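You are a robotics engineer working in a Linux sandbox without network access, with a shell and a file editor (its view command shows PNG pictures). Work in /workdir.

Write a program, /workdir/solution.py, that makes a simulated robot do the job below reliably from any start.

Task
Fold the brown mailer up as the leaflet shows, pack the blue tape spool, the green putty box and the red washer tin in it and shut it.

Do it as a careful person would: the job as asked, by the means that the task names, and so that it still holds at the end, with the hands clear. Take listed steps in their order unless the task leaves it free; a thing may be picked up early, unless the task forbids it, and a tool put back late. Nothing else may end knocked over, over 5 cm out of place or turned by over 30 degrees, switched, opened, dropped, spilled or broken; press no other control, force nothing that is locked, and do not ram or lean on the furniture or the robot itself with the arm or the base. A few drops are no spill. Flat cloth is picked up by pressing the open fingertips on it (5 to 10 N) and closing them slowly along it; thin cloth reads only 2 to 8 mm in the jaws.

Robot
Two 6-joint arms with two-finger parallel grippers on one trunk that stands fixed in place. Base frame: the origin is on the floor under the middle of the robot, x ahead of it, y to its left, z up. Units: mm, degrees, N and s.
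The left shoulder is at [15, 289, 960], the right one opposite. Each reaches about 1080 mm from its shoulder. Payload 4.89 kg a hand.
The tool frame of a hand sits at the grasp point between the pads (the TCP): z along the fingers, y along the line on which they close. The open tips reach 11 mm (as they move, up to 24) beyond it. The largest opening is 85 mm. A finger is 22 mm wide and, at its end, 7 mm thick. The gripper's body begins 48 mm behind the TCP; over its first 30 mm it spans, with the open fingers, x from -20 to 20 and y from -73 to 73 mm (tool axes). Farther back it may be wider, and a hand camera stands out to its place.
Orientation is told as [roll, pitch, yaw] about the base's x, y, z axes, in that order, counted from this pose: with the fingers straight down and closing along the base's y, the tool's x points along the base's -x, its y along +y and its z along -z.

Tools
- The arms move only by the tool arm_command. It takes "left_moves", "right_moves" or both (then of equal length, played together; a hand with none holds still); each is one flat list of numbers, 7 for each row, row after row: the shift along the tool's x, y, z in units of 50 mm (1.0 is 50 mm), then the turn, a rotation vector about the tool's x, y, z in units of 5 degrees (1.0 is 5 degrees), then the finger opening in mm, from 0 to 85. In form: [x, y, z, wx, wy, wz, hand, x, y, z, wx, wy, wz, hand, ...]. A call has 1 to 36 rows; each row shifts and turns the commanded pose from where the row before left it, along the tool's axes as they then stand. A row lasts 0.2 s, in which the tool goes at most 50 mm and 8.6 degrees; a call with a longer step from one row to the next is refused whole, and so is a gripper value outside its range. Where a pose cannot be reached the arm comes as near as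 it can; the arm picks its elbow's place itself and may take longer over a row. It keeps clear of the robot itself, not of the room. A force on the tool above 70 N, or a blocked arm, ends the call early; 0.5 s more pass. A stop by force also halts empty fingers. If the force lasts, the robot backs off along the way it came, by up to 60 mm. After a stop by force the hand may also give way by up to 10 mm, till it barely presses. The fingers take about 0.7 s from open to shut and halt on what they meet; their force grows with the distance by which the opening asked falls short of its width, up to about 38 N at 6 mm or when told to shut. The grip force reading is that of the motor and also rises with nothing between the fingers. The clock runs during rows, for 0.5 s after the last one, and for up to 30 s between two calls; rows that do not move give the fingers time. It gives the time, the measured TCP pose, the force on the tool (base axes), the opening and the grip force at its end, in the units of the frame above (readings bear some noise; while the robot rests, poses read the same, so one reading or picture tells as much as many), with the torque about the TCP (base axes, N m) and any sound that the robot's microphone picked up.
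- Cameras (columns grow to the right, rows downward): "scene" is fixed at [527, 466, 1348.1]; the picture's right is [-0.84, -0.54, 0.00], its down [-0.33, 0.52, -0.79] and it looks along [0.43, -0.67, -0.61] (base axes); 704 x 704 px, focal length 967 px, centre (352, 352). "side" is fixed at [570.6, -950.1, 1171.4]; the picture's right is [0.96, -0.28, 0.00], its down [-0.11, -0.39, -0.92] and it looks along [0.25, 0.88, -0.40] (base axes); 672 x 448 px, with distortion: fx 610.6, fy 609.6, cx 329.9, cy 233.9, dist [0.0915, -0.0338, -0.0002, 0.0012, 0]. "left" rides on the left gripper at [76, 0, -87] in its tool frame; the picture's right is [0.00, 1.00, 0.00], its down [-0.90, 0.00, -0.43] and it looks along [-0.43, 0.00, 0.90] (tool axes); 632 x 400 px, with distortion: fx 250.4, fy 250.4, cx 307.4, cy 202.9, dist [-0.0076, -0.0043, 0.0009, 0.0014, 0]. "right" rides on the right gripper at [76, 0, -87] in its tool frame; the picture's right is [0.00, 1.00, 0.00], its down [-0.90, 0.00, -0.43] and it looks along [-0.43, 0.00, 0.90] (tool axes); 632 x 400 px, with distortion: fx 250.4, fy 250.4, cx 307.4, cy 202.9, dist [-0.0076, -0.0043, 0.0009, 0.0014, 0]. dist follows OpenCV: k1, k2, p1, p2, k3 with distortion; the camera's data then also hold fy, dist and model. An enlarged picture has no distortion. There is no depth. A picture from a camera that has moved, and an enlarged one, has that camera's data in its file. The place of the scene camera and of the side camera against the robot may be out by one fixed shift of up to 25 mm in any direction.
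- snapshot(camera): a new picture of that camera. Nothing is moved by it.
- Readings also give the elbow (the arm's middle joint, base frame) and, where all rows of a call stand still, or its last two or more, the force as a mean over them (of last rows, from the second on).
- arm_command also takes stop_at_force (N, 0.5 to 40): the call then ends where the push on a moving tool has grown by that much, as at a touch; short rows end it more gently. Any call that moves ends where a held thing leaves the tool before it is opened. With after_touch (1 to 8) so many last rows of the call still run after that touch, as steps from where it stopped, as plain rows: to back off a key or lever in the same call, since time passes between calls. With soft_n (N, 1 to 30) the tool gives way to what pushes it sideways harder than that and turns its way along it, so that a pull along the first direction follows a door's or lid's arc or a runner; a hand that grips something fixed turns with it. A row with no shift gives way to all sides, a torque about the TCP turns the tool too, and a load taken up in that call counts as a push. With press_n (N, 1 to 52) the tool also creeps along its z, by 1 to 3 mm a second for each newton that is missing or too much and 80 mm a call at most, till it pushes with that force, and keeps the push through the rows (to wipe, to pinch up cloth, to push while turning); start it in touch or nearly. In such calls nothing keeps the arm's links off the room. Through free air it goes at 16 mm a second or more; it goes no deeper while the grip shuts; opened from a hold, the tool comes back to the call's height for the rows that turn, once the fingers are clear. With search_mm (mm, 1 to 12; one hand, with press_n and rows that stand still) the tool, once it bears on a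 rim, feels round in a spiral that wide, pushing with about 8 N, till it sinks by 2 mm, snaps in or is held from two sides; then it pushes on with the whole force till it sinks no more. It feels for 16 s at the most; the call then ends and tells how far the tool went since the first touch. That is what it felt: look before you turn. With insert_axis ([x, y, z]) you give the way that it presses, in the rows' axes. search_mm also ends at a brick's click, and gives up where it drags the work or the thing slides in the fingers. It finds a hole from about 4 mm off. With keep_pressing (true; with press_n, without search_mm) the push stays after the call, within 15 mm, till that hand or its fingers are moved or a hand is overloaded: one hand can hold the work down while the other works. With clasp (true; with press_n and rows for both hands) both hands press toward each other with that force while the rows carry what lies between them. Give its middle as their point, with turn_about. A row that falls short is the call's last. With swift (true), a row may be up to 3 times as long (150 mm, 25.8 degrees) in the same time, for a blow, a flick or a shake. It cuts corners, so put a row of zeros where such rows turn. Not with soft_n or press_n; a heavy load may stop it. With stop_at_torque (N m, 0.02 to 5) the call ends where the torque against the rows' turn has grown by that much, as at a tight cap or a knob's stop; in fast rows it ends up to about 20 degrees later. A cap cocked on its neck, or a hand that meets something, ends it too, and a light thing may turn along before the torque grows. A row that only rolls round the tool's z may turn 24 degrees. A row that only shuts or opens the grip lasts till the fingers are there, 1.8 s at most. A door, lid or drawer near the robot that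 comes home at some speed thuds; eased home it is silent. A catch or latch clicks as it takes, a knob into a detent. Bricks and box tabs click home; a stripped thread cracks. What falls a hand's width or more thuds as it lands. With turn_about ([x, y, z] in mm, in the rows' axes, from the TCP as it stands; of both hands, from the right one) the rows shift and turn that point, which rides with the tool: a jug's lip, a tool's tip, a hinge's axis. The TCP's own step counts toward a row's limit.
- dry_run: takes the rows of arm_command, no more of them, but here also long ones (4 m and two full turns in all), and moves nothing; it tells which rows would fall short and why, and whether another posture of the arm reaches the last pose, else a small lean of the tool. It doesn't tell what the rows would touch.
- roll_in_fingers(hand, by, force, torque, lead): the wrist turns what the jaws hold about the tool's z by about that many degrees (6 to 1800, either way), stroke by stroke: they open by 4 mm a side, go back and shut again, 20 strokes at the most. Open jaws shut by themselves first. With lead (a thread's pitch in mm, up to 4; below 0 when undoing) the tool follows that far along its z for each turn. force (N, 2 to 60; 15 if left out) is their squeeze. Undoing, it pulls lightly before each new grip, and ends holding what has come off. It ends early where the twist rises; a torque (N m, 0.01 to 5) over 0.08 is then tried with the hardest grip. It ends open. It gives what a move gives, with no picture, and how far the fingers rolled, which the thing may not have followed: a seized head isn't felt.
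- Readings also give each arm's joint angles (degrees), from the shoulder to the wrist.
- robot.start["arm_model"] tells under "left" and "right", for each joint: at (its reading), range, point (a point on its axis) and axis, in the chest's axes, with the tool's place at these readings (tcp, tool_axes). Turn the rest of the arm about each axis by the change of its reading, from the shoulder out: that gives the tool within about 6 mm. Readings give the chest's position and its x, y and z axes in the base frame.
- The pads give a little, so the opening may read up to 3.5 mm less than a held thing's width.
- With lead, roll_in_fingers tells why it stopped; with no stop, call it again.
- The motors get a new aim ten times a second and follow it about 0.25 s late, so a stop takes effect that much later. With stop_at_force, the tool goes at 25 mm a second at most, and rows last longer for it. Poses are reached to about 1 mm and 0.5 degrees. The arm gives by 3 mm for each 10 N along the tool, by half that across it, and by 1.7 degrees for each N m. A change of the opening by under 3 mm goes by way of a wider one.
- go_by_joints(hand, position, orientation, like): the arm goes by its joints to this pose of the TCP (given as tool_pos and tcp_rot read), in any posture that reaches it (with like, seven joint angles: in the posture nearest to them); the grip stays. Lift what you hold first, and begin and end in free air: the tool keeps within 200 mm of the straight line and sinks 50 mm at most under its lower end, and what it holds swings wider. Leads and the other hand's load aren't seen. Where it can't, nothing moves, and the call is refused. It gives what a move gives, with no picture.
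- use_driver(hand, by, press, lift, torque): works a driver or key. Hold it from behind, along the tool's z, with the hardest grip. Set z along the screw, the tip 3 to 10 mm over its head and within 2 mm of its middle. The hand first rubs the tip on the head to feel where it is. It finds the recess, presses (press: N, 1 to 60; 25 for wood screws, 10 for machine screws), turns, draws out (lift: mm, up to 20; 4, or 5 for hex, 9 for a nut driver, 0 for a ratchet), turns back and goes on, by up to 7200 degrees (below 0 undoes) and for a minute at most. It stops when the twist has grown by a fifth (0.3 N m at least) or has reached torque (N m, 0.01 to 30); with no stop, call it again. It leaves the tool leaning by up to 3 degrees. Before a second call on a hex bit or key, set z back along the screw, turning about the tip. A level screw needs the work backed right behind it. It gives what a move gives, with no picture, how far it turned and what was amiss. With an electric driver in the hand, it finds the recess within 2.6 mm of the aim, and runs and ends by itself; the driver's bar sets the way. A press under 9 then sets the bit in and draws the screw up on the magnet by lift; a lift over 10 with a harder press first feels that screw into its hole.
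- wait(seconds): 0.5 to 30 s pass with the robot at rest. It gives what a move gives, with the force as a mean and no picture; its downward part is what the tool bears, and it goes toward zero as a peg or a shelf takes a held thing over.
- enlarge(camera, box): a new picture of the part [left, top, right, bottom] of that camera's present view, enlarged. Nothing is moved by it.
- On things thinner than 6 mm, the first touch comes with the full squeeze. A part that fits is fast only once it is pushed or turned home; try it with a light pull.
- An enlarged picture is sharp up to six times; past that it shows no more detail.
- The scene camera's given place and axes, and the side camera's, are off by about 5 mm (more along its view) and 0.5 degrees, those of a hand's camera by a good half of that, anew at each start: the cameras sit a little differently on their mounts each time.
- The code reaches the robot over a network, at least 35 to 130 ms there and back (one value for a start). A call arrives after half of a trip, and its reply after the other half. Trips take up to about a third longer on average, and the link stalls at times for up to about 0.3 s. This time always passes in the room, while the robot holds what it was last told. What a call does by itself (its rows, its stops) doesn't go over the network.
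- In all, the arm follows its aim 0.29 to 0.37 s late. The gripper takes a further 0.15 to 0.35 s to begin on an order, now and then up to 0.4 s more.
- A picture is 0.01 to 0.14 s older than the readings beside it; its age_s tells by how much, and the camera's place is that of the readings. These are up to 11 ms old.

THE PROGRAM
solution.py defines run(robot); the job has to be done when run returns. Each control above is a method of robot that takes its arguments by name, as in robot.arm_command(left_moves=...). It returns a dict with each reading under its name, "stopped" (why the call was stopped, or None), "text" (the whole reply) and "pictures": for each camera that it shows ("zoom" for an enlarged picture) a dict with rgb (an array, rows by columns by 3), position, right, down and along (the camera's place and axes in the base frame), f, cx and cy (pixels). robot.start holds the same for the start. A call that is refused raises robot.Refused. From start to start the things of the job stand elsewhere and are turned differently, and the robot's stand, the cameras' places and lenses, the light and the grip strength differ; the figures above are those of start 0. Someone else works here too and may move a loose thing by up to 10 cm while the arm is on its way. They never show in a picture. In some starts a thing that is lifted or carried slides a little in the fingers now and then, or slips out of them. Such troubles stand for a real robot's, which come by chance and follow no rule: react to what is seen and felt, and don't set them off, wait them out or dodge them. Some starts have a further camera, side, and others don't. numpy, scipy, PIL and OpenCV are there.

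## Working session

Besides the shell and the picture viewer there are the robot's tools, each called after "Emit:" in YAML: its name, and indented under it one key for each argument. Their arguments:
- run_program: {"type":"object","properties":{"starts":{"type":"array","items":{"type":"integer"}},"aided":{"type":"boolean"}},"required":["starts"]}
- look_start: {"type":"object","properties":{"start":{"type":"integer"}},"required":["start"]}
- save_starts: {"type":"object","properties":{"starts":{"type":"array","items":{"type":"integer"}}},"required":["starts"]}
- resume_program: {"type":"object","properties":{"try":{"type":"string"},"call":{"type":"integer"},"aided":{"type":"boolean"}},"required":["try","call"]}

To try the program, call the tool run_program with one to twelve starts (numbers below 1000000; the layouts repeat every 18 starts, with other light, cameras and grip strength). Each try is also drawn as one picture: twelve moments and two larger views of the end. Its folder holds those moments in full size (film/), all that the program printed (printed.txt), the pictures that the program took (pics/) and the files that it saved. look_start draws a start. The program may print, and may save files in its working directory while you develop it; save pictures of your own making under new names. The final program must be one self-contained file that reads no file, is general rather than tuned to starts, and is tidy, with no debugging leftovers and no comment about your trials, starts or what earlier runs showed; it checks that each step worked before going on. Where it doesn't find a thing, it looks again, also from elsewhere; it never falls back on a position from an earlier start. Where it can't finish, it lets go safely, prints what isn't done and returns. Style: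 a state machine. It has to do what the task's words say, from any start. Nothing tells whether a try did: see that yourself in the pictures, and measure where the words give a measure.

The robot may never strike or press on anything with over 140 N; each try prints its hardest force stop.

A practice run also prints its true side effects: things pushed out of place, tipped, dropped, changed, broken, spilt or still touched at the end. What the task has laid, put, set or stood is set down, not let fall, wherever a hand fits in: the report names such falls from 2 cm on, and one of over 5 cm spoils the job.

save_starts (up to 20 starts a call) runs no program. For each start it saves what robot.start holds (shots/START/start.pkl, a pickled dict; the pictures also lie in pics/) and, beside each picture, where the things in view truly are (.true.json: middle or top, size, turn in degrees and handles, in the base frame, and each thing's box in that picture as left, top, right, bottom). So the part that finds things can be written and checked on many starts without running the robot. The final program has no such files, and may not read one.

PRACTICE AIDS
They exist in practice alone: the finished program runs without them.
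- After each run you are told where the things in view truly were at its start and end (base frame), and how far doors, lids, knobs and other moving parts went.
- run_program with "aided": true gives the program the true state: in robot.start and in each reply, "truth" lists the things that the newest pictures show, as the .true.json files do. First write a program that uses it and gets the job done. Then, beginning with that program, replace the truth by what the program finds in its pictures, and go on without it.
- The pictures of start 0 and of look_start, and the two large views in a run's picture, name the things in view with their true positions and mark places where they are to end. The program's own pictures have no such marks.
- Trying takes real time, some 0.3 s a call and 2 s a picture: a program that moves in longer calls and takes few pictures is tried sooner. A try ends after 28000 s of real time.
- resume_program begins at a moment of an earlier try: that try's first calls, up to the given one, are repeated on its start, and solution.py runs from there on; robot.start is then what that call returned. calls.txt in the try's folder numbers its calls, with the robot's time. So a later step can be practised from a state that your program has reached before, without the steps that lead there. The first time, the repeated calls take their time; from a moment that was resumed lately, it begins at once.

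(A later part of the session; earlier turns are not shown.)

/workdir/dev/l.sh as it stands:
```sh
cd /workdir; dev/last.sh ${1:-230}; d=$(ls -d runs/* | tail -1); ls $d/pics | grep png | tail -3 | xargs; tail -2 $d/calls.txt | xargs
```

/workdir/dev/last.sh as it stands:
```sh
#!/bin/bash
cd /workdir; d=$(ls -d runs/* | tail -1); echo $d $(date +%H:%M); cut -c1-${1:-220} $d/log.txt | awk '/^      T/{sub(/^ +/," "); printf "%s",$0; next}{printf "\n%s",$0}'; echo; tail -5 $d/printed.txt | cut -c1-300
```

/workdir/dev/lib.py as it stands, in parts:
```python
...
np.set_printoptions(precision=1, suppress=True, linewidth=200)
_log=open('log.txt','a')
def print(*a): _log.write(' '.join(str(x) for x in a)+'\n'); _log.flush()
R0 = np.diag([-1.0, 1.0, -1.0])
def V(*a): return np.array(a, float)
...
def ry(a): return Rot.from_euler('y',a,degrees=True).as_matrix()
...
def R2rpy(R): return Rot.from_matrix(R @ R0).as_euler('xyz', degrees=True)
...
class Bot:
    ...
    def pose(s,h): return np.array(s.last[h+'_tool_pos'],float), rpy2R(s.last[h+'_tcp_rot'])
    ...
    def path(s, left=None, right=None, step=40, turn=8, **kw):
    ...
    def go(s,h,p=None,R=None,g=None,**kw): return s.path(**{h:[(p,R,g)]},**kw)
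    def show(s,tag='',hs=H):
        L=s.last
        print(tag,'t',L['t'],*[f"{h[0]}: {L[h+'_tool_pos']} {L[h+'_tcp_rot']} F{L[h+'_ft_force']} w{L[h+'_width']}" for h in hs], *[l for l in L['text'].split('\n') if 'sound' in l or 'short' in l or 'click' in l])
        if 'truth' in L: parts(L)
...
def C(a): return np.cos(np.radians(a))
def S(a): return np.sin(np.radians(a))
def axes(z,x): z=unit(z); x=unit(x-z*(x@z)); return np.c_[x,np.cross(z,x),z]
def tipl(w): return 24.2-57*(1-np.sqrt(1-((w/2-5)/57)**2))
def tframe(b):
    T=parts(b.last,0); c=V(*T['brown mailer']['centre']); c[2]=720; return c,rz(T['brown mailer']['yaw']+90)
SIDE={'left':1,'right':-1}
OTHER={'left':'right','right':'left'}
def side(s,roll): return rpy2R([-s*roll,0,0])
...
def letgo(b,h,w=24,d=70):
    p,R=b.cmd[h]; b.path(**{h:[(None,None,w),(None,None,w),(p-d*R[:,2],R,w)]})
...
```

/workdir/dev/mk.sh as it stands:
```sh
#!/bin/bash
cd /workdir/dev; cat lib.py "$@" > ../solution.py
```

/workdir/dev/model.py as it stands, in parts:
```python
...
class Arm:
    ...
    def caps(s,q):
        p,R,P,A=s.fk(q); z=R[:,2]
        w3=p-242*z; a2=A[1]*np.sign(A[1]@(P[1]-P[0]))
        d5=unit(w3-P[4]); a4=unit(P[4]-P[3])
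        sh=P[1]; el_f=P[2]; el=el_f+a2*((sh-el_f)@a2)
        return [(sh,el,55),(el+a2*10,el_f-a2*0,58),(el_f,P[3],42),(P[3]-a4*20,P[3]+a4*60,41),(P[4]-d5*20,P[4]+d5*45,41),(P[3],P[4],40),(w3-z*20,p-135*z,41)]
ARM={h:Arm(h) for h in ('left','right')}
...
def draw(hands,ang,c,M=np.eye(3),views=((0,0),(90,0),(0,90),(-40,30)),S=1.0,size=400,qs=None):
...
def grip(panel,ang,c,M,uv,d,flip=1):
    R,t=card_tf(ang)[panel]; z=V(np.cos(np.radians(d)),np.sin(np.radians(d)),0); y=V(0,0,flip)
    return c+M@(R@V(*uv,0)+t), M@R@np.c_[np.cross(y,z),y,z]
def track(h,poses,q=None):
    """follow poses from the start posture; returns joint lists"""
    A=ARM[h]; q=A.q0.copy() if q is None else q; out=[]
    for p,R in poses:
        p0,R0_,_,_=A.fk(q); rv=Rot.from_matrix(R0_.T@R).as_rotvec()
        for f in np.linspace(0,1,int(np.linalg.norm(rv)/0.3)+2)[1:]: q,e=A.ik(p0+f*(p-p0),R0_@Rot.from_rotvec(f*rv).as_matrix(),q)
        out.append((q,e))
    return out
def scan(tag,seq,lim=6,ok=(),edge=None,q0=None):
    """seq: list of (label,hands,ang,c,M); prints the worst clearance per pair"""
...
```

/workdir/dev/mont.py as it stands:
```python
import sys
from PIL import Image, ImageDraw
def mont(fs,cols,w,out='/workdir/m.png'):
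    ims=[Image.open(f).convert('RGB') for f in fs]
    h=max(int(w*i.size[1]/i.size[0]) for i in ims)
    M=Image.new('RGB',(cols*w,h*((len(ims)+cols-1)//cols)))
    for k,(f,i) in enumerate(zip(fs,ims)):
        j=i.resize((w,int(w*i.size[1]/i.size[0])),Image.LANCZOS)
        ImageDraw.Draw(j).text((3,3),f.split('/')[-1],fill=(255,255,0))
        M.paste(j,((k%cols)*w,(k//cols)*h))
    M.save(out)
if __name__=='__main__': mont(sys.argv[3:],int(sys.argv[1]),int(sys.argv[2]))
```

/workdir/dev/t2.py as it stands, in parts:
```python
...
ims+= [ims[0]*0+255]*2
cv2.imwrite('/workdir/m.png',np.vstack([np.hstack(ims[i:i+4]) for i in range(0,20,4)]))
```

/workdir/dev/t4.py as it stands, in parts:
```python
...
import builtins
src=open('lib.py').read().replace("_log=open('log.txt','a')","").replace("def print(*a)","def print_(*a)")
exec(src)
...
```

```bash
cd /workdir; dev/l.sh 170 | sed -E 's/ (lbe|lfe|liw|low|lwt|rlw)=[-0-9]+//g'
```

```text
runs/029_start0 20:54

40 t 223.3 r: [685.0, -248.9, 770.7] [8.0, -0.3, 0.1] F[-0.5, 0.9, 1.3] w40.6 T [685.0, -168.0, 722.0] -90.0 0 rbe=90 rfe=90 riw=35 row=90 rwt=99
36 t 225.0 r: [684.8, -247.5, 765.6] [0.1, -0.3, 0.2] F[0.1, 1.6, 1.0] w36.4 T [685.0, -168.0, 722.0] -90.0 0 rbe=90 rfe=90 riw=46 row=90 rwt=99
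30 t 226.7 r: [685.6, -251.3, 760.2] [0.0, -0.1, 0.2] F[0.3, 0.3, 1.7] w30.0 T [685.0, -168.0, 722.0] -90.0 0 rbe=90 rfe=90 riw=59 row=90 rwt=99
26 t 228.2 r: [685.5, -251.7, 759.9] [0.4, -0.1, 0.2] F[-1.3, 4.6, 3.8] w26.8 T [685.0, -169.0, 722.0] -90.0 0 rbe=90 rfe=90 riw=60 row=90 rwt=98
21 t 229.8 r: [684.8, -253.8, 760.3] [0.5, -0.3, 0.0] F[0.1, 6.3, 2.0] w23.4 T [685.0, -170.0, 722.0] -90.0 0 rbe=89 rfe=89 riw=69 row=89 rwt=93
16 t 231.3 r: [685.1, -257.1, 761.8] [0.0, 0.0, 0.1] F[-0.7, -0.2, 0.1] w15.7 T [685.0, -168.0, 722.0] -90.0 0 rbe=89 rfe=90 riw=99 row=90 rwt=80
HEARD heard: click, click
11 t 232.2 r: [685.7, -258.1, 762.7] [0.1, 0.0, 0.1] F[-0.9, 1.3, -0.4] w10.7 heard: click, click T [685.0, -168.0, 722.0] -90.0 0 rbe=89 rfe=90 riw=99 row=90 rwt=80
6 t 234.0 r: [685.7, -257.9, 762.7] [-0.2, -0.3, 0.2] F[0.0, 0.0, 0.5] w9.7 T [685.0, -168.0, 722.0] -90.0 0 rbe=90 rfe=90 riw=99 row=90 rwt=81
w t 235.6 r: [685.7, -257.9, 762.7] [-0.2, -0.3, 0.2] F[0.3, 0.1, -0.4] w9.7 T [685.0, -168.0, 722.0] -90.0 0 rbe=90 rfe=90 riw=99 row=90 rwt=81
down t 236.5 r: [685.7, -257.9, 762.2] [-0.2, -0.4, 0.2] F[1.2, 1.2, 5.2] w9.7 T [685.0, -168.0, 722.0] -90.0 0 rbe=90 rfe=90 riw=99 row=90 rwt=81
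above t 239.0 r: [684.2, -255.9, 817.6] [-0.4, 0.0, 0.2] F[0.6, -0.4, 0.8] w0.0 T [685.0, -168.0, 722.0] -90.0 0 rbe=89 rfe=90 riw=98 row=90 rwt=82
press t 240.6 r: [683.7, -255.6, 804.3] [-0.4, -0.1, 0.2] F[-4.7, 0.7, 19.7] w0.0 T [685.0, -167.0, 722.0] -90.0 0 rbe=90 rfe=90 riw=88 row=90 rwt=92
off t 241.5 r: [683.5, -256.0, 816.9] [-0.4, -0.1, 0.2] F[0.1, 0.1, -0.3] w0.0 T [685.0, -167.0, 722.0] -90.0 0 rbe=89 rfe=90 riw=87 row=90 rwt=92

94 240.6 s arm_command 95 241.5 s arm_commandls: cannot access 'runs/029_start0/pics': No such file or directory
```

```bash
cd /workdir/dev; cat >> lib.py <<'E'
LH=V(56,0,58.8)
def flaphold(c,M,s,theta,phi=0,r=36,v=15,lean=25):
    K=LH+105*V(-S(phi),0,C(phi)); Q=M@ry(90-theta-phi)
    return c+M@(K+V(0,s*v,0))+Q@V(-r,s*r*np.tan(np.radians(lean))*.6,0),Q@axes(V(C(lean),-s*S(lean),0),V(0,s,0))
def wingpose(c,M,s,e,r=34,z=118):
    R=M@side(s,45); off=np.interp(e,[0,60,90,120,150],[13,14,9,13,13])
    tp=V(56,s*82.4,z)+r*V(-S(e),s*C(e),0)+off*V(C(e),s*S(e),0)
    return c+M@tp-24*R[:,2],R,0
def presshold(c,M,s,dz=0,w=60):
    R=M@axes(V(0,-s*S(35),-C(35)),V(0,s,0)); return c+M@V(0,s*96,59+dz)-tipl(w)*R[:,2],R,w
def vgrip(c,M,phi,theta=None,a=45,b=33,v=10,w=85,tilt=0):
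    L=V(-S(phi),0,C(phi)); K=LH+105*L+V(0,v,0); A=K-a*L+1.5*V(C(phi),0,S(phi))
    if theta is None: y=V(C(tilt),0,S(tilt))
    else:
        t=phi+theta; B=K+b*V(-S(t),0,C(t))+1.5*V(C(t),0,S(t)); w=np.linalg.norm(A-B); y=(A-B)/w
    R=M@axes(V(y[2],0,-y[0]),V(0,1,0)); return c+M@(A-y*w/2)-tipl(w)*R[:,2],R,w
def do_wing(b,c,M,h,top=153):
    s=SIDE[h]; P=lambda e:wingpose(c,M,s,e); p,R,g=P(0); p=p+M@V(20,0,0)
    b.path(**{h:[(p-120*R[:,2],R,0),(p,R,0)]+[P(x) for x in np.arange(0,top+1,7.5)]+[P(top)]*2}); b.last=b.r.wait(seconds=6); b.show('wing',[h])
    b.path(**{h:[P(x) for x in np.arange(top,59,-15)]+[(P(60)[0]-90*R[:,2],R,0)]}); b.show('  rel',[])
E
cat > t5.py <<'E'
from model import *
src=open('lib.py').read().replace("_log=open('log.txt','a')","").replace("def print(*a)","def print_(*a)")
exec(src)
M=np.eye(3)
A=dict(fw=90,bw=88,l=2,rfe=90,rbe=90,lfe=90,lbe=90,low=90,lwt=90,liw=90,row=90,rwt=90,riw=90)
for cx in (640,686,740):
    c=V(cx,-167,720); print(cx)
    for s,h in ((1,'left'),(-1,'right')):
        seq=[(e,{OTHER[h]:flaphold(c,M,-s,0)+(3,),h:wingpose(c,M,s,e)},{**A,h[0]+'lw':e,OTHER[h][0]+'lw':90*(s<0)},c,M) for e in range(0,151,15)]
        scan(' wing'+h,seq,ok=('pad+/tf','pad-/tf','/'+h[0]+'lw'),edge=cx-65)
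    B={**A,'llw':90,'rlw':90}
    seq=[(t,{'left':flaphold(c,M,1,t,-t/10)+(3,),'right':presshold(c,M,-1)},{**B,'tf':t,'l':2-t/10},c,M) for t in range(0,121,15)]
    scan(' flap',seq,ok=('pad+/tf','pad-/tf'),edge=cx-65)
    seq=[(f,{'left':vgrip(c,M,f,a=np.interp(f,[0,52],[20,45])),'right':presshold(c,M,-1)},{**B,'tf':68,'l':2+f},c,M) for f in range(0,53,13)]
    seq+=[(t,{'left':vgrip(c,M,52,t),'right':presshold(c,M,-1)},{**B,'tf':t,'l':54},c,M) for t in range(68,113,11)]
    seq+=[(f,{'left':vgrip(c,M,f,108),'right':presshold(c,M,-1)},{**B,'tf':108,'l':2+f},c,M) for f in range(52,69,4)]
    scan(' close',seq,ok=('pad+/tf','pad-/tf','pad+/l','pad-/l','r.pad'),edge=cx-65)
for q in seq: print(q[0],q[1]['left'][0]-c,R2rpy(q[1]['left'][1]),round(q[1]['left'][2]))
cv2.imwrite('/workdir/m.png',np.vstack([draw(*seq[i][1:],views=((0,0),(90,0),(-40,30)),size=330) for i in (0,5,-1)]))
E
python3 t5.py
```

```text
640
 wingleft margin {'r': 71, 'l': 67} q5 {'r': 65, 'l': 46} r.pad+/l:6@0
 wingright margin {'l': 61, 'r': 58} q5 {'l': 67, 'r': 46} l.pad+/l:6@0
 flap margin {'l': 19, 'r': 53} q5 {'l': 67, 'r': 55} l.arm/table:-55@120 r.pad+/row:-0@0 r.pad+/rwt:-0@0 l.pad-/l:3@120 r.pad-/rlw:3@0 r.pad+/riw:4@0 r.pad-/rbe:4@0 r.pad+/rfe:4@0
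 close margin {'l': 49, 'r': 53} q5 {'l': 84, 'r': 55} l.pad-/fw:2@68
686
 wingleft margin {'r': 79, 'l': 62} q5 {'r': 65, 'l': 46} r.pad+/l:6@0
 wingright margin {'l': 51, 'r': 66} q5 {'l': 67, 'r': 46} l.pad+/l:6@0
 flap margin {'l': 25, 'r': 61} q5 {'l': 67, 'r': 55} l.arm/table:-55@120 r.pad+/row:-0@0 r.pad+/rwt:-0@0 l.pad-/l:3@120 r.pad-/rlw:3@0 r.pad+/riw:4@0 r.pad-/rbe:4@0 r.pad+/rfe:4@0
 close margin {'l': 37, 'r': 61} q5 {'l': 84, 'r': 55} l.pad-/fw:2@68
740
 wingleft margin {'r': 70, 'l': 56} q5 {'r': 65, 'l': 46} r.pad+/l:6@0
 wingright margin {'l': 34, 'r': 65} q5 {'l': 67, 'r': 45} l.pad+/l:6@0
 flap margin {'l': 24, 'r': 70} q5 {'l': 67, 'r': 55} l.arm/table:-55@120 r.pad+/row:-0@0 r.pad+/rwt:-0@0 l.pad-/l:3@120 r.pad-/rlw:3@0 r.pad+/riw:4@0 r.pad-/rbe:4@0 r.pad+/rfe:4@0
 close margin {'l': 13, 'r': 70} q5 {'l': 84, 'r': 55} l.pad-/fw:2@68
0 [ 15.   10.  153.9] [  0.   0. -90.] 85
13 [ -2.8  10.  146. ] [  0.   0. -90.] 85
26 [-16.9  10.  134.7] [  0.   0. -90.] 85
39 [-27.   10.  121.4] [  0.   0. -90.] 85
52 [-32.9  10.  107. ] [  0.   0. -90.] 85
68 [-20.4  10.  119. ] [ -9.8   0.  -90. ] 67
79 [-19.8  10.  117.6] [ -5.5   0.  -90. ] 63
90 [-18.8  10.  116.6] [ -1.4   0.  -90. ] 58
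101 [-17.5  10.  115.8] [  2.4   0.  -90. ] 53
112 [-16.   10.  115.5] [  5.8   0.  -90. ] 47
52 [-16.6  10.  115.6] [  4.6   0.  -90. ] 49
56 [-20.4  10.  110.4] [  8.6   0.  -90. ] 49
60 [-23.8  10.  104.9] [ 12.6   0.  -90. ] 49
64 [-26.8  10.   99.3] [ 16.6   0.  -90. ] 49
68 [-29.4  10.   93.4] [ 20.6   0.  -90. ] 49
```

View /workdir/m.png

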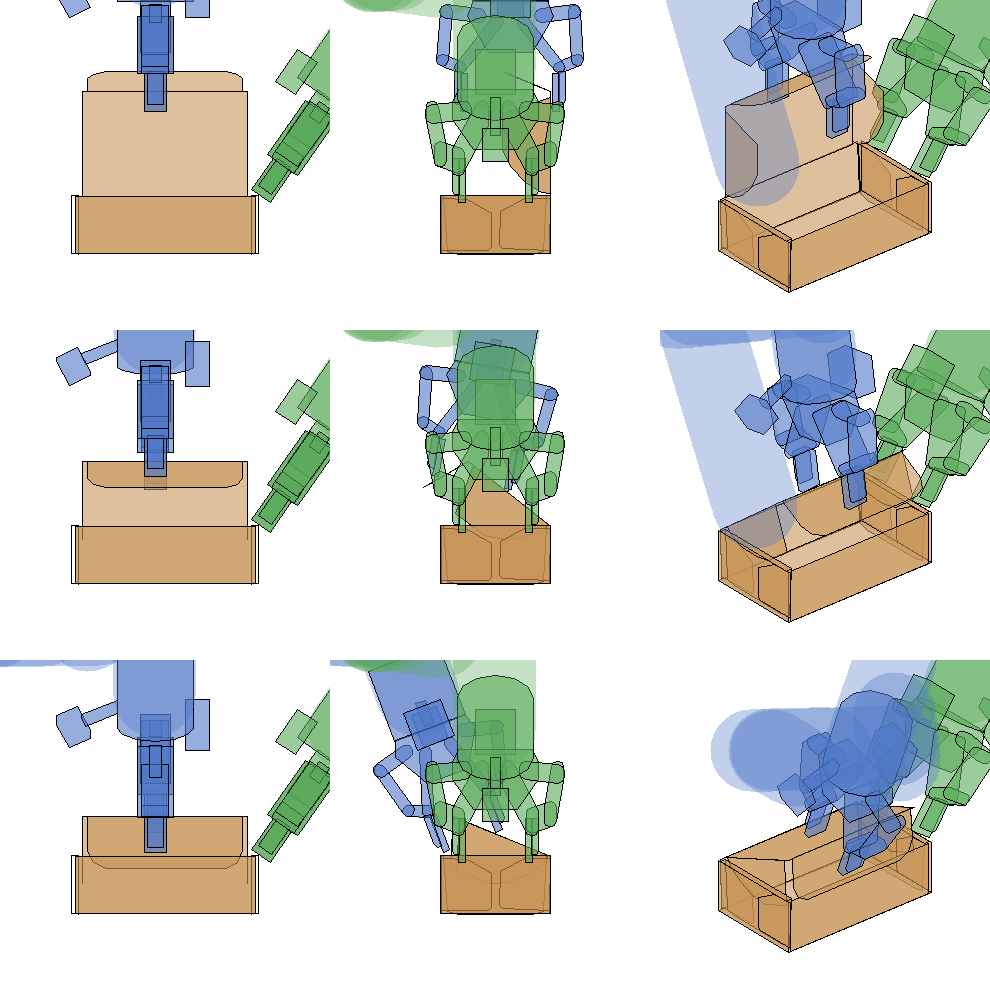

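```bash
cd /workdir/dev; cat > t6.py <<'E'
from model import *
src=open('lib.py').read().replace("_log=open('log.txt','a')","").replace("def print(*a)","def print_(*a)")
exec(src)
M=np.eye(3); c=V(686,-167,720)
for lean in (10,25,40):
  print(lean)
  ps=[flaphold(c,M,1,t,-t/10,lean=lean) for t in range(0,121,15)]
  for t,(q,e) in zip(range(0,121,15),track('left',ps)):
    if t>=90: print(t,q,round(e),[(np.round(a-c),np.round(b-c)) for a,b,r in ARM['left'].caps(q)[2:5]])
E
python3 t6.py | sed 's/array//g'; cd ..; python3 dev/mont.py 6 220 $(for k in $(seq 0 17); do echo shots/$k/pics/000_right.png; done)
```

```text
10
90 [ 39.5  67.2  72.2 219.3 119.  -83.5] 0 [(([-328.,  332.,  405.]), ([-131.,  170.,  107.])), (([-119.,  185.,  107.]), ([-170.,  124.,  107.])), (([-215.,   74.,   87.]), ([-206.,   67.,  151.]))]
105 [ 39.5  77.1  61.6 233.7 119.4 -93.3] 0 [(([-311.,  318.,  335.]), ([-111.,  153.,   41.])), (([-98., 169.,  41.]), ([-149.,  107.,   41.])), (([-190.,   54.,   21.]), ([-195.,   58.,   86.]))]
120 [  38.7   88.2   45.4  243.6  116.7 -102.5] 0 [(([-299.,  316.,  253.]), ([-77., 139., -17.])), (([-65., 154., -17.]), ([-115.,   92.,  -17.])), (([-151.,   35.,  -36.]), ([-169.,   49.,   25.]))]
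25
90 [ 33.8  64.6  79.8 226.2  98.4 -85. ] 0 [(([-311.,  368.,  422.]), ([-121.,  241.,  104.])), (([-110.,  258.,  104.]), ([-155.,  191.,  104.])), (([-194.,  137.,   84.]), ([-186.,  132.,  148.]))]
105 [ 33.8  73.3  71.4 238.8  98.7 -92.5] 0 [(([-291.,  355.,  362.]), ([-103.,  229.,   42.])), (([-92., 246.,  42.]), ([-136.,  179.,   42.])), (([-172.,  123.,   22.]), ([-176.,  125.,   87.]))]
120 [ 33.   82.7  58.9 248.   96.6 -99.8] 0 [(([-276.,  351.,  294.]), ([-72., 218., -13.])), (([-61., 235., -13.]), ([-105.,  168.,  -13.])), (([-137.,  109.,  -33.]), ([-152.,  119.,   30.]))]
40
90 [ 27.3  64.   82.8 229.8  77.  -85.8] 0 [(([-290.,  406.,  426.]), ([-99., 307.,  98.])), (([-90., 325.,  98.]), ([-127.,  254.,   98.])), (([-159.,  195.,   78.]), ([-152.,  192.,  143.]))]
105 [ 27.3  71.6  75.7 240.7  77.2 -92.1] 0 [(([-271.,  396.,  375.]), ([-82., 299.,  45.])), (([-73., 317.,  45.]), ([-109.,  245.,   45.])), (([-139.,  185.,   25.]), ([-143.,  187.,   90.]))]
120 [ 26.7  79.6  65.2 249.   75.7 -98.2] 0 [(([-256.,  393.,  317.]), ([-54., 291.,  -4.])), (([-45., 309.,  -4.]), ([-81., 238.,  -4.])), (([-107.,  176.,  -23.]), ([-121.,  183.,   40.]))]
```

View /workdir/m.png

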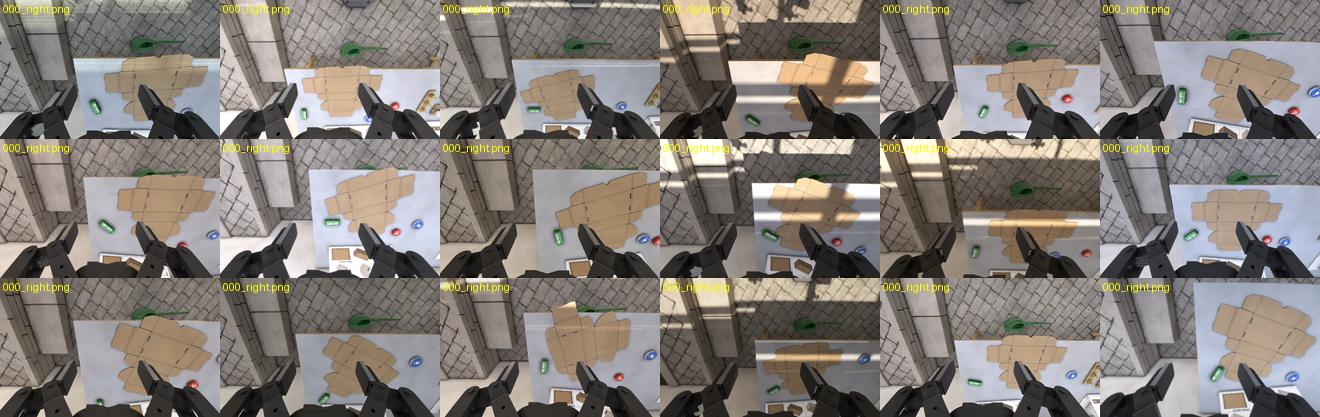

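```bash
cd /workdir/dev; cat > e20.py <<'E'
def pinch(b,h,pose,w=40,d=70):
    p,R=pose[:2]; b.path(**{h:[(p-d*R[:,2],R,w),(p,R,w),(p,R,0),(p,R,0)]})
def main(robot):
    b=Bot(robot); c,M=tframe(b); b.grip['left']=0
    letgo(b,'left',30,90)
    b.path(right=[(c+V(0,-100,200),None,40),(c+V(40,-80,290),None,40)],left=[(c+V(0,160,170),None,0)])
    pinch(b,'right',flaphold(c,M,-1,0)); b.show('pinch')
    do_wing(b,c,M,'left'); letgo(b,'right',40)
    b.path(right=[(c+V(40,-200,260),M@side(-1,45),0)],left=[(c+V(40,100,290),None,40)]); c,M=tframe(b)
    pinch(b,'left',flaphold(c,M,1,0)); b.show('pinch')
    do_wing(b,c,M,'right'); c,M=tframe(b)
    b.path(right=[presshold(c,M,-1,60),presshold(c,M,-1,10)]); b.path(right=[presshold(c,M,-1,-10)],stop_at_force=10); b.show('hold',['right'])
    for lo,hi in ((0,60),(60,90),(90,112)):
        b.path(left=[flaphold(c,M,1,t,-t/5)+(0,) for t in np.linspace(lo,hi,6)]); b.show(hi)
    b.last=robot.wait(seconds=5)
    b.path(left=[flaphold(c,M,1,t,-t/5)+(0,) for t in np.linspace(112,70,5)]); b.show('back')
    letgo(b,'left',30,60); b.show('rel')
    robot.snapshot(camera='left')
E
./mk.sh e20.py
```

```text
(no output)
```

Emit:
resume_program:
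  try: "runs/029_start0"
  call: 95
  aided: true

```text
start 0: the program ran to its end; ended at 314 s after 21 calls; force stops 0; side effects: kit box right side is still touched; picture: runs/030_start0/film.png
truly, at the start (base frame, mm): brown mailer middle [720.0, -198.0, 721.0], turned -85.0 degrees; blue tape spool middle [920.0, 23.0, 728.0], turned -78.0 degrees; brown mailer inside top [724.0, -198.0, 723.0], turned -85.0 degrees; green putty box middle [873.0, -464.0, 729.0], turned 18.0 degrees; red washer tin middle [1035.0, 33.0, 728.0], turned 89.0 degrees; brown mailer right front ear middle [648.0, -319.0, 721.0], turned to -0.0 degrees (shut 90.0, open 0.0); brown mailer right inner wall middle [736.0, -384.0, 721.0], turned to 0.0 degrees (shut 90.0, open 0.0); brown mailer right wall top middle [733.0, -353.0, 721.0], turned to 0.0 degrees (shut 90.0, open 0.0); brown mailer right outer wall middle [731.0, -320.0, 721.0], turned to -0.0 degrees (shut 90.0, open 0.0); brown mailer left inner wall middle [704.0, -13.0, 721.0], turned to 0.0 degrees (shut 90.0, open 0.0); brown mailer front wall middle [638.0, -206.0, 721.0], turned to -0.0 degrees (shut 90.0, open 0.0); brown mailer left front ear middle [629.0, -92.0, 721.0], turned to -0.0 degrees (shut 90.0, open 0.0); brown mailer left wall top middle [707.0, -44.0, 721.0], turned to 0.0 degrees (shut 90.0, open 0.0); brown mailer left outer wall middle [709.0, -76.0, 721.0], turned to -0.0 degrees (shut 90.0, open 0.0); brown mailer right back ear middle [811.0, -305.0, 721.0], turned to 0.0 degrees (shut 90.0, open 0.0); yellow screen middle [787.0, 305.0, 741.0], turned -90.0 degrees
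truly, at the end (base frame, mm): brown mailer middle [703.0, -166.0, 721.0], turned -88.0 degrees; blue tape spool middle [920.0, 23.0, 728.0], turned -78.0 degrees; brown mailer inside top [707.0, -166.0, 723.0], turned -88.0 degrees; green putty box middle [873.0, -464.0, 729.0], turned 18.0 degrees; red washer tin middle [1035.0, 33.0, 728.0], turned 89.0 degrees; brown mailer right wall top middle [706.0, -257.0, 779.0], turned to 93.2 degrees (shut 90.0, open 0.0); brown mailer right front ear middle [674.0, -257.0, 750.0], turned to 89.4 degrees (shut 90.0, open 0.0); brown mailer right outer wall middle [706.0, -260.0, 751.0], turned to 89.5 degrees (shut 90.0, open 0.0); brown mailer right inner wall middle [706.0, -253.0, 751.0], turned to 86.1 degrees (shut 90.0, open 0.0); brown mailer right back ear middle [738.0, -255.0, 751.0], turned to 89.4 degrees (shut 90.0, open 0.0); brown mailer right lid wing middle [745.0, -246.0, 833.0], turned to 91.9 degrees (shut 90.0, open 0.0); brown mailer tuck flap middle [746.0, -165.0, 900.0], turned to 53.0 degrees (shut 90.0, open 0.0); brown mailer front wall middle [648.0, -168.0, 750.0], turned to 87.2 degrees (shut 90.0, open 0.0); brown mailer left lid wing middle [740.0, -83.0, 833.0], turned to 88.8 degrees (shut 90.0, open 0.0); brown mailer lid middle [764.0, -165.0, 832.0], turned to 1.3 degrees (shut 90.0, open 0.0); brown mailer back wall middle [759.0, -165.0, 751.0], turned to 86.1 degrees (shut 90.0, open 0.0)
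truly, parts that move: brown mailer right front ear turns from 90 (shut) to 0 (open) degrees: -0 at the start, -0 to 90 on the way, 89.4 at the end; brown mailer right inner wall turns from 90 (shut) to 0 (open) degrees: 0 at the start, 0 to 109.1 on the way, 86.1 at the end; brown mailer right wall top turns from 90 (shut) to 0 (open) degrees: 0 at the start, 0 to 98.9 on the way, 93.2 at the end; brown mailer right outer wall turns from 90 (shut) to 0 (open) degrees: -0 at the start, -0 to 90.4 on the way, 89.5 at the end; brown mailer left inner wall turns from 90 (shut) to 0 (open) degrees: 0 at the start, 0 to 96.4 on the way, 95 at the end; brown mailer front wall turns from 90 (shut) to 0 (open) degrees: -0 at the start, -0 to 87.5 on the way, 87.2 at the end; brown mailer left front ear turns from 90 (shut) to 0 (open) degrees: -0 at the start, -0 to 89.5 on the way, 89.4 at the end; brown mailer left wall top turns from 90 (shut) to 0 (open) degrees: 0 at the start, 0 to 84.2 on the way, 84.2 at the end
```

```bash
cd /workdir; dev/l.sh 170 | sed -E 's/ (lbe|lfe|liw|low|lwt|rbe|rfe|riw|row|rwt)=[-0-9]+//g'
```

```text
runs/030_start0 21:02

pinch t 248.8 l: [685.2, -7.6, 890.5] [-0.1, -0.5, 0.1] F[-0.5, 0.1, -0.9] w0.0 r: [742.0, -193.8, 922.1] [-0.1, -25.2, 89.9] F[0.2, 0.5, -0.1] w2.9 T [683.0, -168.0, 722.0] -90.0 1 bw=86 l=2 rlw=1 tf=1
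wing t 262.7 l: [714.0, -94.0, 854.7] [-44.8, 0.0, -0.1] F[-1.2, 1.4, 0.8] w0.0 T [682.0, -169.0, 723.0] -90.0 1 bw=86 fw=87 llw=151 l=2 rlw=1 tf=2
  rel t 265.4 T [683.0, -169.0, 722.0] -90.0 1 bw=86 llw=89 l=2 rlw=1 tf=1
pinch t 275.4 l: [738.1, -142.8, 919.9] [-0.3, -25.0, -90.0] F[-0.5, -0.6, 0.8] w2.7 r: [725.0, -369.0, 980.3] [45.2, -0.1, 0.0] F[-0.4, -0.3, 0.2] w0.0 T [676.0, -168.0, 722.0] -90.0 0 bw=86 llw=89 l=2 rlw=1 tf=2
wing t 288.5 r: [712.8, -243.7, 856.0] [45.2, 0.0, 0.0] F[-1.6, -1.6, -0.9] w0.0 T [676.0, -167.0, 722.0] -90.0 0 bw=86 fw=87 llw=89 l=2 rlw=156 tf=2
  rel t 291.2 T [677.0, -168.0, 722.0] -90.0 0 bw=86 llw=89 l=2 rlw=92 tf=2
hold t 296.3 r: [676.0, -273.8, 794.7] [0.1, -35.4, 89.8] F[-1.6, -1.7, 2.5] w57.1 T [677.0, -167.0, 722.0] -90.0 0 bw=86 fw=87 llw=89 l=2 rlw=92 tf=2
60 t 299.2 l: [726.2, -141.8, 907.8] [50.8, -16.6, -109.3] F[-1.0, 1.5, 3.5] w2.7 r: [675.9, -274.1, 794.1] [0.0, -35.4, 89.8] F[0.5, -0.3, 1.3] w60.0 T [703.0, -167.0, 721.0] -90.0 0 bw=86 fw=87 llw=89 l=8 rlw=92 tf=44
90 t 301.0 l: [728.8, -142.1, 894.9] [74.2, -7.5, -114.1] F[-1.2, 0.7, 8.9] w2.7 r: [676.0, -274.1, 794.2] [0.0, -35.4, 89.8] F[-0.1, -1.5, 1.0] w60.0 T [707.0, -167.0, 722.0] -90.0 0 fw=87 llw=89 l=5 rlw=92 tf=71
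112 t 302.9 l: [734.8, -142.0, 883.4] [90.4, -0.2, -115.1] F[-1.2, 1.4, 10.9] w3.3 r: [675.9, -274.1, 794.4] [-0.1, -35.4, 89.8] F[0.4, -1.1, 1.4] w60.0 T [707.0, -167.0, 722.0] -90.0 0 fw=87 llw=89 l=1 rlw=92 tf=94
back t 311.0 l: [727.1, -141.8, 903.6] [59.1, -13.6, -111.3] F[0.4, -0.3, 4.7] w3.3 r: [675.9, -274.1, 794.2] [0.0, -35.4, 89.8] F[-0.8, -0.9, 1.7] w60.0 T [707.0, -167.0, 721.0] -90.0 0 fw=87 llw=89 l=8 rlw=92 tf=53
rel t 313.5 l: [681.8, -116.4, 930.0] [58.6, -13.6, -111.0] F[-0.1, -0.2, 1.2] w30.0 r: [676.1, -273.9, 793.7] [0.1, -35.4, 89.8] F[-1.0, -0.7, 0.3] w60.0 T [703.0, -166.0, 721.0] -88.0 0 bw=86 fw=87 llw=89 l=1 rlw=92 tf=53
155_left.png
115 313.5 s arm_command 116 313.6 s snapshot
```

```bash
cd /workdir/dev; cat >> lib.py <<'E'
def pinch(b,h,pose,w=40,d=70):
    p,R=pose[:2]; b.path(**{h:[(p-d*R[:,2],R,w),(p,R,w),(p,R,0),(p,R,0)]})
def do_presshold(b,c,M,h):
    s=SIDE[h]; b.path(**{h:[presshold(c,M,s,40),presshold(c,M,s,8)]}); b.path(**{h:[presshold(c,M,s,-10)]},stop_at_force=4); b.show('touch',[h])
    b.go(h,b.cmd[h][0]-V(0,0,7),step=4); b.show('hold',[h])
E
cat > e21.py <<'E'
def main(robot):
    b=Bot(robot); c,M=tframe(b); b.go('right',b.cmd['right'][0]+V(0,-10,30)); c,M=tframe(b)
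    do_presshold(b,c,M,'right'); h='left'
    G=lambda f:vgrip(c,M,f,a=np.interp(f,[0,52],[20,45]))
    p,R,w=G(-10); b.path(left=[(b.cmd[h][0]+V(0,0,60),None,85),(p+V(0,0,90),R,w),(p,R,w)]); b.show('behind')
    for lo,hi in ((-10,20),(20,36),(36,52)):
        b.path(left=[G(f) for f in np.linspace(lo,hi,7)]); b.show(hi)
    for lo,hi in ((55,85),(85,112)):
        b.path(left=[vgrip(c,M,52,t) for t in np.linspace(lo,hi,7)]); b.show(hi)
    robot.snapshot(camera='side'); robot.snapshot(camera='left')
    for f in (58,63,68):
        b.path(left=[vgrip(c,M,f,110)],step=4); b.show(f,[h])
    robot.snapshot(camera='side')
    b.path(left=[vgrip(c,M,69,tilt=15,w=80)],step=5); b.show('open',[h])
    for f in (78,86,92):
        b.path(left=[vgrip(c,M,f,tilt=0,w=85)],step=4); b.show(f,[h])
    b.last=robot.wait(seconds=8); b.go(h,b.cmd[h][0]+V(0,0,60)); b.show('rel'); b.last=robot.wait(seconds=10); b.show('later',[])
    robot.snapshot(camera='side')
E
./mk.sh e21.py
```

```text
(no output)
```

Emit:
resume_program:
  try: "runs/030_start0"
  call: 115
  aided: true

```text
start 0: the program ran to its end; ended at 364 s after 25 calls; force stops 0; side effects: kit box flap is still touched; picture: runs/031_start0/film.png
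truly, at the start (base frame, mm): brown mailer middle [720.0, -198.0, 721.0], turned -85.0 degrees; blue tape spool middle [920.0, 23.0, 728.0], turned -78.0 degrees; brown mailer inside top [724.0, -198.0, 723.0], turned -85.0 degrees; green putty box middle [873.0, -464.0, 729.0], turned 18.0 degrees; red washer tin middle [1035.0, 33.0, 728.0], turned 89.0 degrees; brown mailer right front ear middle [648.0, -319.0, 721.0], turned to -0.0 degrees (shut 90.0, open 0.0); brown mailer right inner wall middle [736.0, -384.0, 721.0], turned to 0.0 degrees (shut 90.0, open 0.0); brown mailer right wall top middle [733.0, -353.0, 721.0], turned to 0.0 degrees (shut 90.0, open 0.0); brown mailer right outer wall middle [731.0, -320.0, 721.0], turned to -0.0 degrees (shut 90.0, open 0.0); brown mailer left inner wall middle [704.0, -13.0, 721.0], turned to 0.0 degrees (shut 90.0, open 0.0); brown mailer front wall middle [638.0, -206.0, 721.0], turned to -0.0 degrees (shut 90.0, open 0.0); brown mailer left front ear middle [629.0, -92.0, 721.0], turned to -0.0 degrees (shut 90.0, open 0.0); brown mailer left wall top middle [707.0, -44.0, 721.0], turned to 0.0 degrees (shut 90.0, open 0.0); brown mailer left outer wall middle [709.0, -76.0, 721.0], turned to -0.0 degrees (shut 90.0, open 0.0); brown mailer right back ear middle [811.0, -305.0, 721.0], turned to 0.0 degrees (shut 90.0, open 0.0); yellow screen middle [787.0, 305.0, 741.0], turned -90.0 degrees
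truly, at the end (base frame, mm): brown mailer middle [606.0, -161.0, 736.0], turned -88.0 degrees; blue tape spool middle [920.0, 23.0, 728.0], turned -78.0 degrees; brown mailer inside top [610.0, -161.0, 736.0], turned -88.0 degrees; green putty box middle [873.0, -464.0, 729.0], turned 18.0 degrees; red washer tin middle [1035.0, 33.0, 728.0], turned 89.0 degrees; brown mailer lid middle [672.0, -159.0, 827.0], turned to 31.1 degrees (shut 90.0, open 0.0); brown mailer tuck flap middle [638.0, -160.0, 879.0], turned to 80.0 degrees (shut 90.0, open 0.0); brown mailer right back ear middle [649.0, -250.0, 756.0], turned to 89.4 degrees (shut 90.0, open 0.0); brown mailer right lid wing middle [653.0, -241.0, 824.0], turned to 91.0 degrees (shut 90.0, open 0.0); brown mailer left lid wing middle [648.0, -77.0, 824.0], turned to 89.0 degrees (shut 90.0, open 0.0); brown mailer right wall top middle [624.0, -251.0, 792.0], turned to 84.2 degrees (shut 90.0, open 0.0); brown mailer right outer wall middle [616.0, -254.0, 764.0], turned to 89.5 degrees (shut 90.0, open 0.0); brown mailer right inner wall middle [616.0, -247.0, 765.0], turned to 95.0 degrees (shut 90.0, open 0.0); brown mailer back wall middle [669.0, -159.0, 748.0], turned to 83.1 degrees (shut 90.0, open 0.0); brown mailer left wall top middle [618.0, -70.0, 792.0], turned to 84.4 degrees (shut 90.0, open 0.0); brown mailer front wall middle [558.0, -162.0, 779.0], turned to 83.1 degrees (shut 90.0, open 0.0)
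truly, parts that move: brown mailer right front ear turns from 90 (shut) to 0 (open) degrees: -0 at the start, -0 to 90.2 on the way, 89.4 at the end; brown mailer right inner wall turns from 90 (shut) to 0 (open) degrees: 0 at the start, 0 to 95 on the way, 95 at the end; brown mailer right wall top turns from 90 (shut) to 0 (open) degrees: 0 at the start, 0 to 93.5 on the way, 84.2 at the end; brown mailer right outer wall turns from 90 (shut) to 0 (open) degrees: -0 at the start, -0 to 90.4 on the way, 89.5 at the end; brown mailer left inner wall turns from 90 (shut) to 0 (open) degrees: 0 at the start, 0 to 96.4 on the way, 94.9 at the end; brown mailer front wall turns from 90 (shut) to 0 (open) degrees: -0 at the start, -0 to 87.5 on the way, 83.1 at the end; brown mailer left front ear turns from 90 (shut) to 0 (open) degrees: -0 at the start, -0 to 89.5 on the way, 89.4 at the end; brown mailer left wall top turns from 90 (shut) to 0 (open) degrees: 0 at the start, 0 to 84.8 on the way, 84.4 at the end
```

```bash
cd /workdir; dev/l.sh 170 | sed -E 's/ (lbe|lfe|liw|low|lwt|rbe|rfe|riw|row|rwt)=[-0-9]+//g'
```

```text
runs/031_start0 21:08

touch t 316.9 r: [710.0, -275.5, 792.5] [-0.1, -35.0, 92.0] F[-0.7, 0.3, 0.6] w60.6 T [703.0, -167.0, 721.0] -88.0 0 bw=86 fw=87 llw=89 l=1 rlw=91 tf=53
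hold t 319.1 r: [710.7, -276.0, 791.8] [-0.6, -35.9, 92.4] F[-0.5, -3.0, 14.2] w51.2 T [702.0, -163.0, 721.0] -89.0 0 bw=86 fw=87 llw=89 l=1 rlw=91 tf=53
behind t 322.4 l: [732.7, -156.5, 873.3] [0.0, 0.2, -87.9] F[0.4, 0.2, 1.0] w85.1 r: [709.4, -275.6, 789.1] [-0.2, -35.5, 92.2] F[-0.6, -2.3, 8.9] w61.0 T [703.0, -163.0, 721.0] -89.0 0 bw=86 llw=89 l=1 rlw=91 tf=53
20 t 324.5 l: [692.4, -157.0, 862.1] [0.3, 0.1, -87.9] F[2.6, 1.3, 1.2] w85.1 r: [709.3, -275.4, 788.7] [-0.1, -35.5, 92.2] F[0.1, -1.6, 8.0] w60.3 T [701.0, -163.0, 721.0] -88.0 0 fw=87 llw=89 l=14 rlw=91 tf=53
36 t 326.6 l: [677.2, -157.6, 845.7] [0.3, 0.1, -87.9] F[1.4, 0.5, 3.2] w85.1 r: [708.7, -274.4, 785.1] [-0.1, -35.2, 92.1] F[-0.1, 0.9, -0.4] w59.7 T [677.0, -159.0, 721.0] -84.0 0 bw=91 llw=89 l=10 rlw=91 tf=67
52 t 328.7 l: [670.3, -158.5, 832.8] [1.3, -0.1, -87.8] F[1.0, 1.3, 13.6] w85.7 r: [708.5, -274.3, 785.3] [-0.1, -35.2, 92.1] F[-0.6, 0.7, -0.2] w59.7 T [671.0, -160.0, 721.0] -84.0 0 bw=91 fw=87 llw=89 l=14 rlw=91 tf=77
(left the tool) stopped in row 8 (left hand): the held thing left the tool; the commanded pose is now the measured one
85 t 332.1 l: [684.3, -157.8, 837.9] [-3.3, 0.1, -87.9] F[-0.7, -0.3, 0.7] w62.2 r: [708.7, -274.4, 785.1] [-0.1, -35.2, 92.1] F[-0.6, -0.7, 0.0] w59.7 T [663.0, -159.0, 722.0] -88.0 0 bw=91 llw=89 l=4 rlw=91 tf=101
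112 t 334.2 l: [687.3, -157.7, 835.3] [5.9, -0.1, -87.8] F[0.4, -0.9, -0.3] w55.1 r: [708.7, -274.3, 785.1] [-0.1, -35.2, 92.1] F[-0.8, -0.2, 0.6] w59.7 T [628.0, -161.0, 731.0] -88.0 8 bw=91 llw=89 rlw=91 tf=130
58 t 335.8 l: [682.0, -157.9, 832.6] [11.5, -0.1, -87.8] F[1.5, -0.9, 6.8] w55.1 T [620.0, -161.0, 728.0] -88.0 7 bw=91 llw=89 rlw=91 tf=136
63 t 337.0 l: [678.6, -158.0, 832.3] [17.0, -0.1, -87.8] F[1.5, 1.1, 16.6] w55.1 T [619.0, -161.0, 726.0] -88.0 5 bw=91 llw=89 rlw=91 tf=139
68 t 338.3 l: [675.0, -158.4, 832.5] [22.3, -0.1, -87.9] F[1.0, 4.0, 30.4] w55.1 T [619.0, -161.0, 724.0] -88.0 3 bw=91 llw=89 l=1 rlw=91 tf=141
open t 340.0 l: [662.8, -159.3, 813.9] [15.9, -0.4, -87.8] F[-0.5, 3.9, 16.1] w79.6 T [627.0, -161.0, 748.0] -88.0 30 bw=84 fw=84 llw=89 l=57 rlw=91 tf=102
78 t 341.1 l: [661.7, -159.4, 814.1] [1.8, -0.3, -87.8] F[5.5, 0.3, 16.8] w83.6 T [621.0, -161.0, 754.0] -88.0 38 bw=83 fw=83 llw=89 l=58 rlw=91 tf=111
86 t 342.4 l: [660.6, -159.9, 813.7] [1.8, -0.5, -87.9] F[3.1, 2.2, 30.2] w84.6 T [621.0, -161.0, 754.0] -88.0 38 bw=83 fw=83 llw=89 l=59 rlw=91 tf=116
92 t 343.4 l: [660.0, -160.2, 813.2] [1.8, -0.7, -87.9] F[2.3, 2.2, 41.2] w85.3 T [621.0, -162.0, 754.0] -88.0 38 bw=83 fw=83 llw=89 l=59 rlw=91 tf=117
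rel t 353.1 l: [656.2, -159.6, 849.5] [0.2, 0.0, -87.9] F[0.2, 0.2, -0.1] w85.1 r: [709.1, -274.7, 785.3] [-0.1, -35.2, 92.1] F[0.1, 1.4, -1.0] w59.7 T [605.0, -161.0, 735.0] -88.0 15 bw=83 fw=83 llw=89 l=31 rlw=91 tf=80
later t 363.7 T [606.0, -161.0, 736.0] -88.0 15 bw=83 fw=83 llw=89 l=31 rlw=91 tf=80
169_left.png 173_side.png 182_side.png
139 363.7 s wait 140 363.8 s snapshot
```

```bash
cd /workdir/dev; cat >> lib.py <<'E'
def sidehold(c,M,s,u=-19,z=44,pitch=45):
    R=M@ry(-pitch)@R0; return c+M@V(u,s*90,z)-24*R[:,2],R
def vgrip(c,M,phi,theta=None,a=45,b=33,v=20,w=85,tilt=0,s=-1):
    L=V(-S(phi),0,C(phi)); K=LH+105*L+V(0,s*v,0); A=K-a*L+1.5*V(C(phi),0,S(phi))
    if theta is None: y=V(C(tilt),0,S(tilt))
    else:
        t=phi+theta; B=K+b*V(-S(t),0,C(t))+1.5*V(C(t),0,S(t)); w=np.linalg.norm(A-B); y=(A-B)/w
    R=M@axes(V(y[2],0,-y[0]),V(0,s,0)); return c+M@(A-y*w/2)-tipl(w)*R[:,2],R,w
E
cat > t5.py <<'E'
from model import *
src=open('lib.py').read().replace("_log=open('log.txt','a')","").replace("def print(*a)","def print_(*a)")
exec(src)
M=np.eye(3)
B=dict(fw=90,bw=88,l=2,rfe=90,rbe=90,lfe=90,lbe=90,low=90,lwt=90,liw=90,row=90,rwt=90,riw=90,llw=90,rlw=90)
for cx in (640,760,700):
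    c=V(cx,-167,720); print(cx); Hh=sidehold(c,M,1)+(10,)
    seq=[(t,{'right':flaphold(c,M,-1,t)+(3,),'left':Hh},{**B,'tf':t},c,M) for t in range(0,97,16)]
    qs=scan(' flap',seq,ok=('pad+/tf','pad-/tf','l.pad'),edge=cx-95); print(qs)
    seq=[(f,{'right':vgrip(c,M,f,a=np.interp(f,[0,30],[12,20])),'left':Hh},{**B,'tf':55,'l':2+f},c,M) for f in range(-10,31,10)]
    seq+=[(t,{'right':vgrip(c,M,30,t,a=np.interp(t,[55,112],[20,36]),b=36),'left':Hh},{**B,'tf':t,'l':32},c,M) for t in range(55,113,19)]
    scan(' close',seq,ok=('pad+/tf','pad-/tf','r.pad+/l','r.pad-/l'),edge=cx-65)
for q in seq: print(q[0],q[1]['right'][0]-c,R2rpy(q[1]['right'][1]),round(q[1]['right'][2]))
cv2.imwrite('/workdir/m.png',np.vstack([draw(*seq[i][1:],views=((0,0),(90,0),(0,89)),size=330) for i in (1,5,-1)]))
E
python3 t5.py; grep -n "29[0-9]\." ../runs/030_start0/calls.txt | xargs
```

```text
640
 flap margin {'r': 0, 'l': 52} q5 {'r': 63, 'l': 117} r REACH:-9@96 l.elb-/fw:0@0 r.pad+/l:5@96
{'right': array([ -1.3,  63.5, 115.1, 273. ,  63.7, -89.9]), 'left': array([ 40.7,  50.6,  99. , 186.7, 117.4,  31.3])}
 close margin {'r': 60, 'l': 52} q5 {'r': 86, 'l': 117} l.pad-/liw:0@-10 l.pad-/lwt:0@-10 l.pad+/low:0@-10 l.elb-/fw:0@-10 l.pad+/lfe:4@-10 hand/hand cpl-:34@20 hand/hand drv-:34@30
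760
 flap margin {'r': 14, 'l': 54} q5 {'r': 64, 'l': 113} l.elb-/fw:0@0 r.pad+/l:5@96
{'right': array([ -1. ,  66.4,  95.7, 258.1,  64. , -89.9]), 'left': array([ 34.2,  57.4,  82.6, 179.6, 113.4,  25.7])}
 close margin {'r': 43, 'l': 54} q5 {'r': 87, 'l': 113} l.pad-/liw:0@-10 l.pad-/lwt:0@-10 l.pad+/low:0@-10 l.elb-/fw:0@-10 l.pad+/lfe:4@-10 hand/hand cpl-:34@20 hand/hand drv-:34@30
700
 flap margin {'r': 6, 'l': 54} q5 {'r': 63, 'l': 115} l.elb-/fw:0@0 r.pad+/l:5@96
{'right': array([ -1.1,  64.4, 105.8, 266.2,  63.9, -89.9]), 'left': array([ 37.2,  53.7,  91.3, 183.6, 115.3,  28.2])}
 close margin {'r': 61, 'l': 54} q5 {'r': 86, 'l': 115} l.pad-/liw:0@-10 l.pad-/lwt:0@-10 l.pad+/low:0@-10 l.elb-/fw:0@-10 l.pad+/lfe:4@-10 hand/hand cpl-:34@20 hand/hand drv-:34@30
-10 [ 31.1 -20.  160.3] [ 0.  0. 90.] 85
0 [ 15.  -20.  161.9] [ 0.  0. 90.] 85
10 [ -0.7 -20.  158.1] [ 0.  0. 90.] 85
20 [-15.1 -20.  151.8] [ 0.  0. 90.] 85
30 [-27.7 -20.  143.3] [ 0.  0. 90.] 85
55 [ -0.4 -20.  162.2] [24.3  0.  90. ] 52
74 [ -1.6 -20.  155.1] [15.8  0.  90. ] 51
93 [ -0.5 -20.  148.3] [ 8.9  0.  90. ] 48
112 [  3.  -20.  142.5] [ 4.  0. 90.] 43
107:107 291.2 s arm_command 108:108 294.7 s arm_command 109:109 296.3 s arm_command 110:110 299.2 s arm_command
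```

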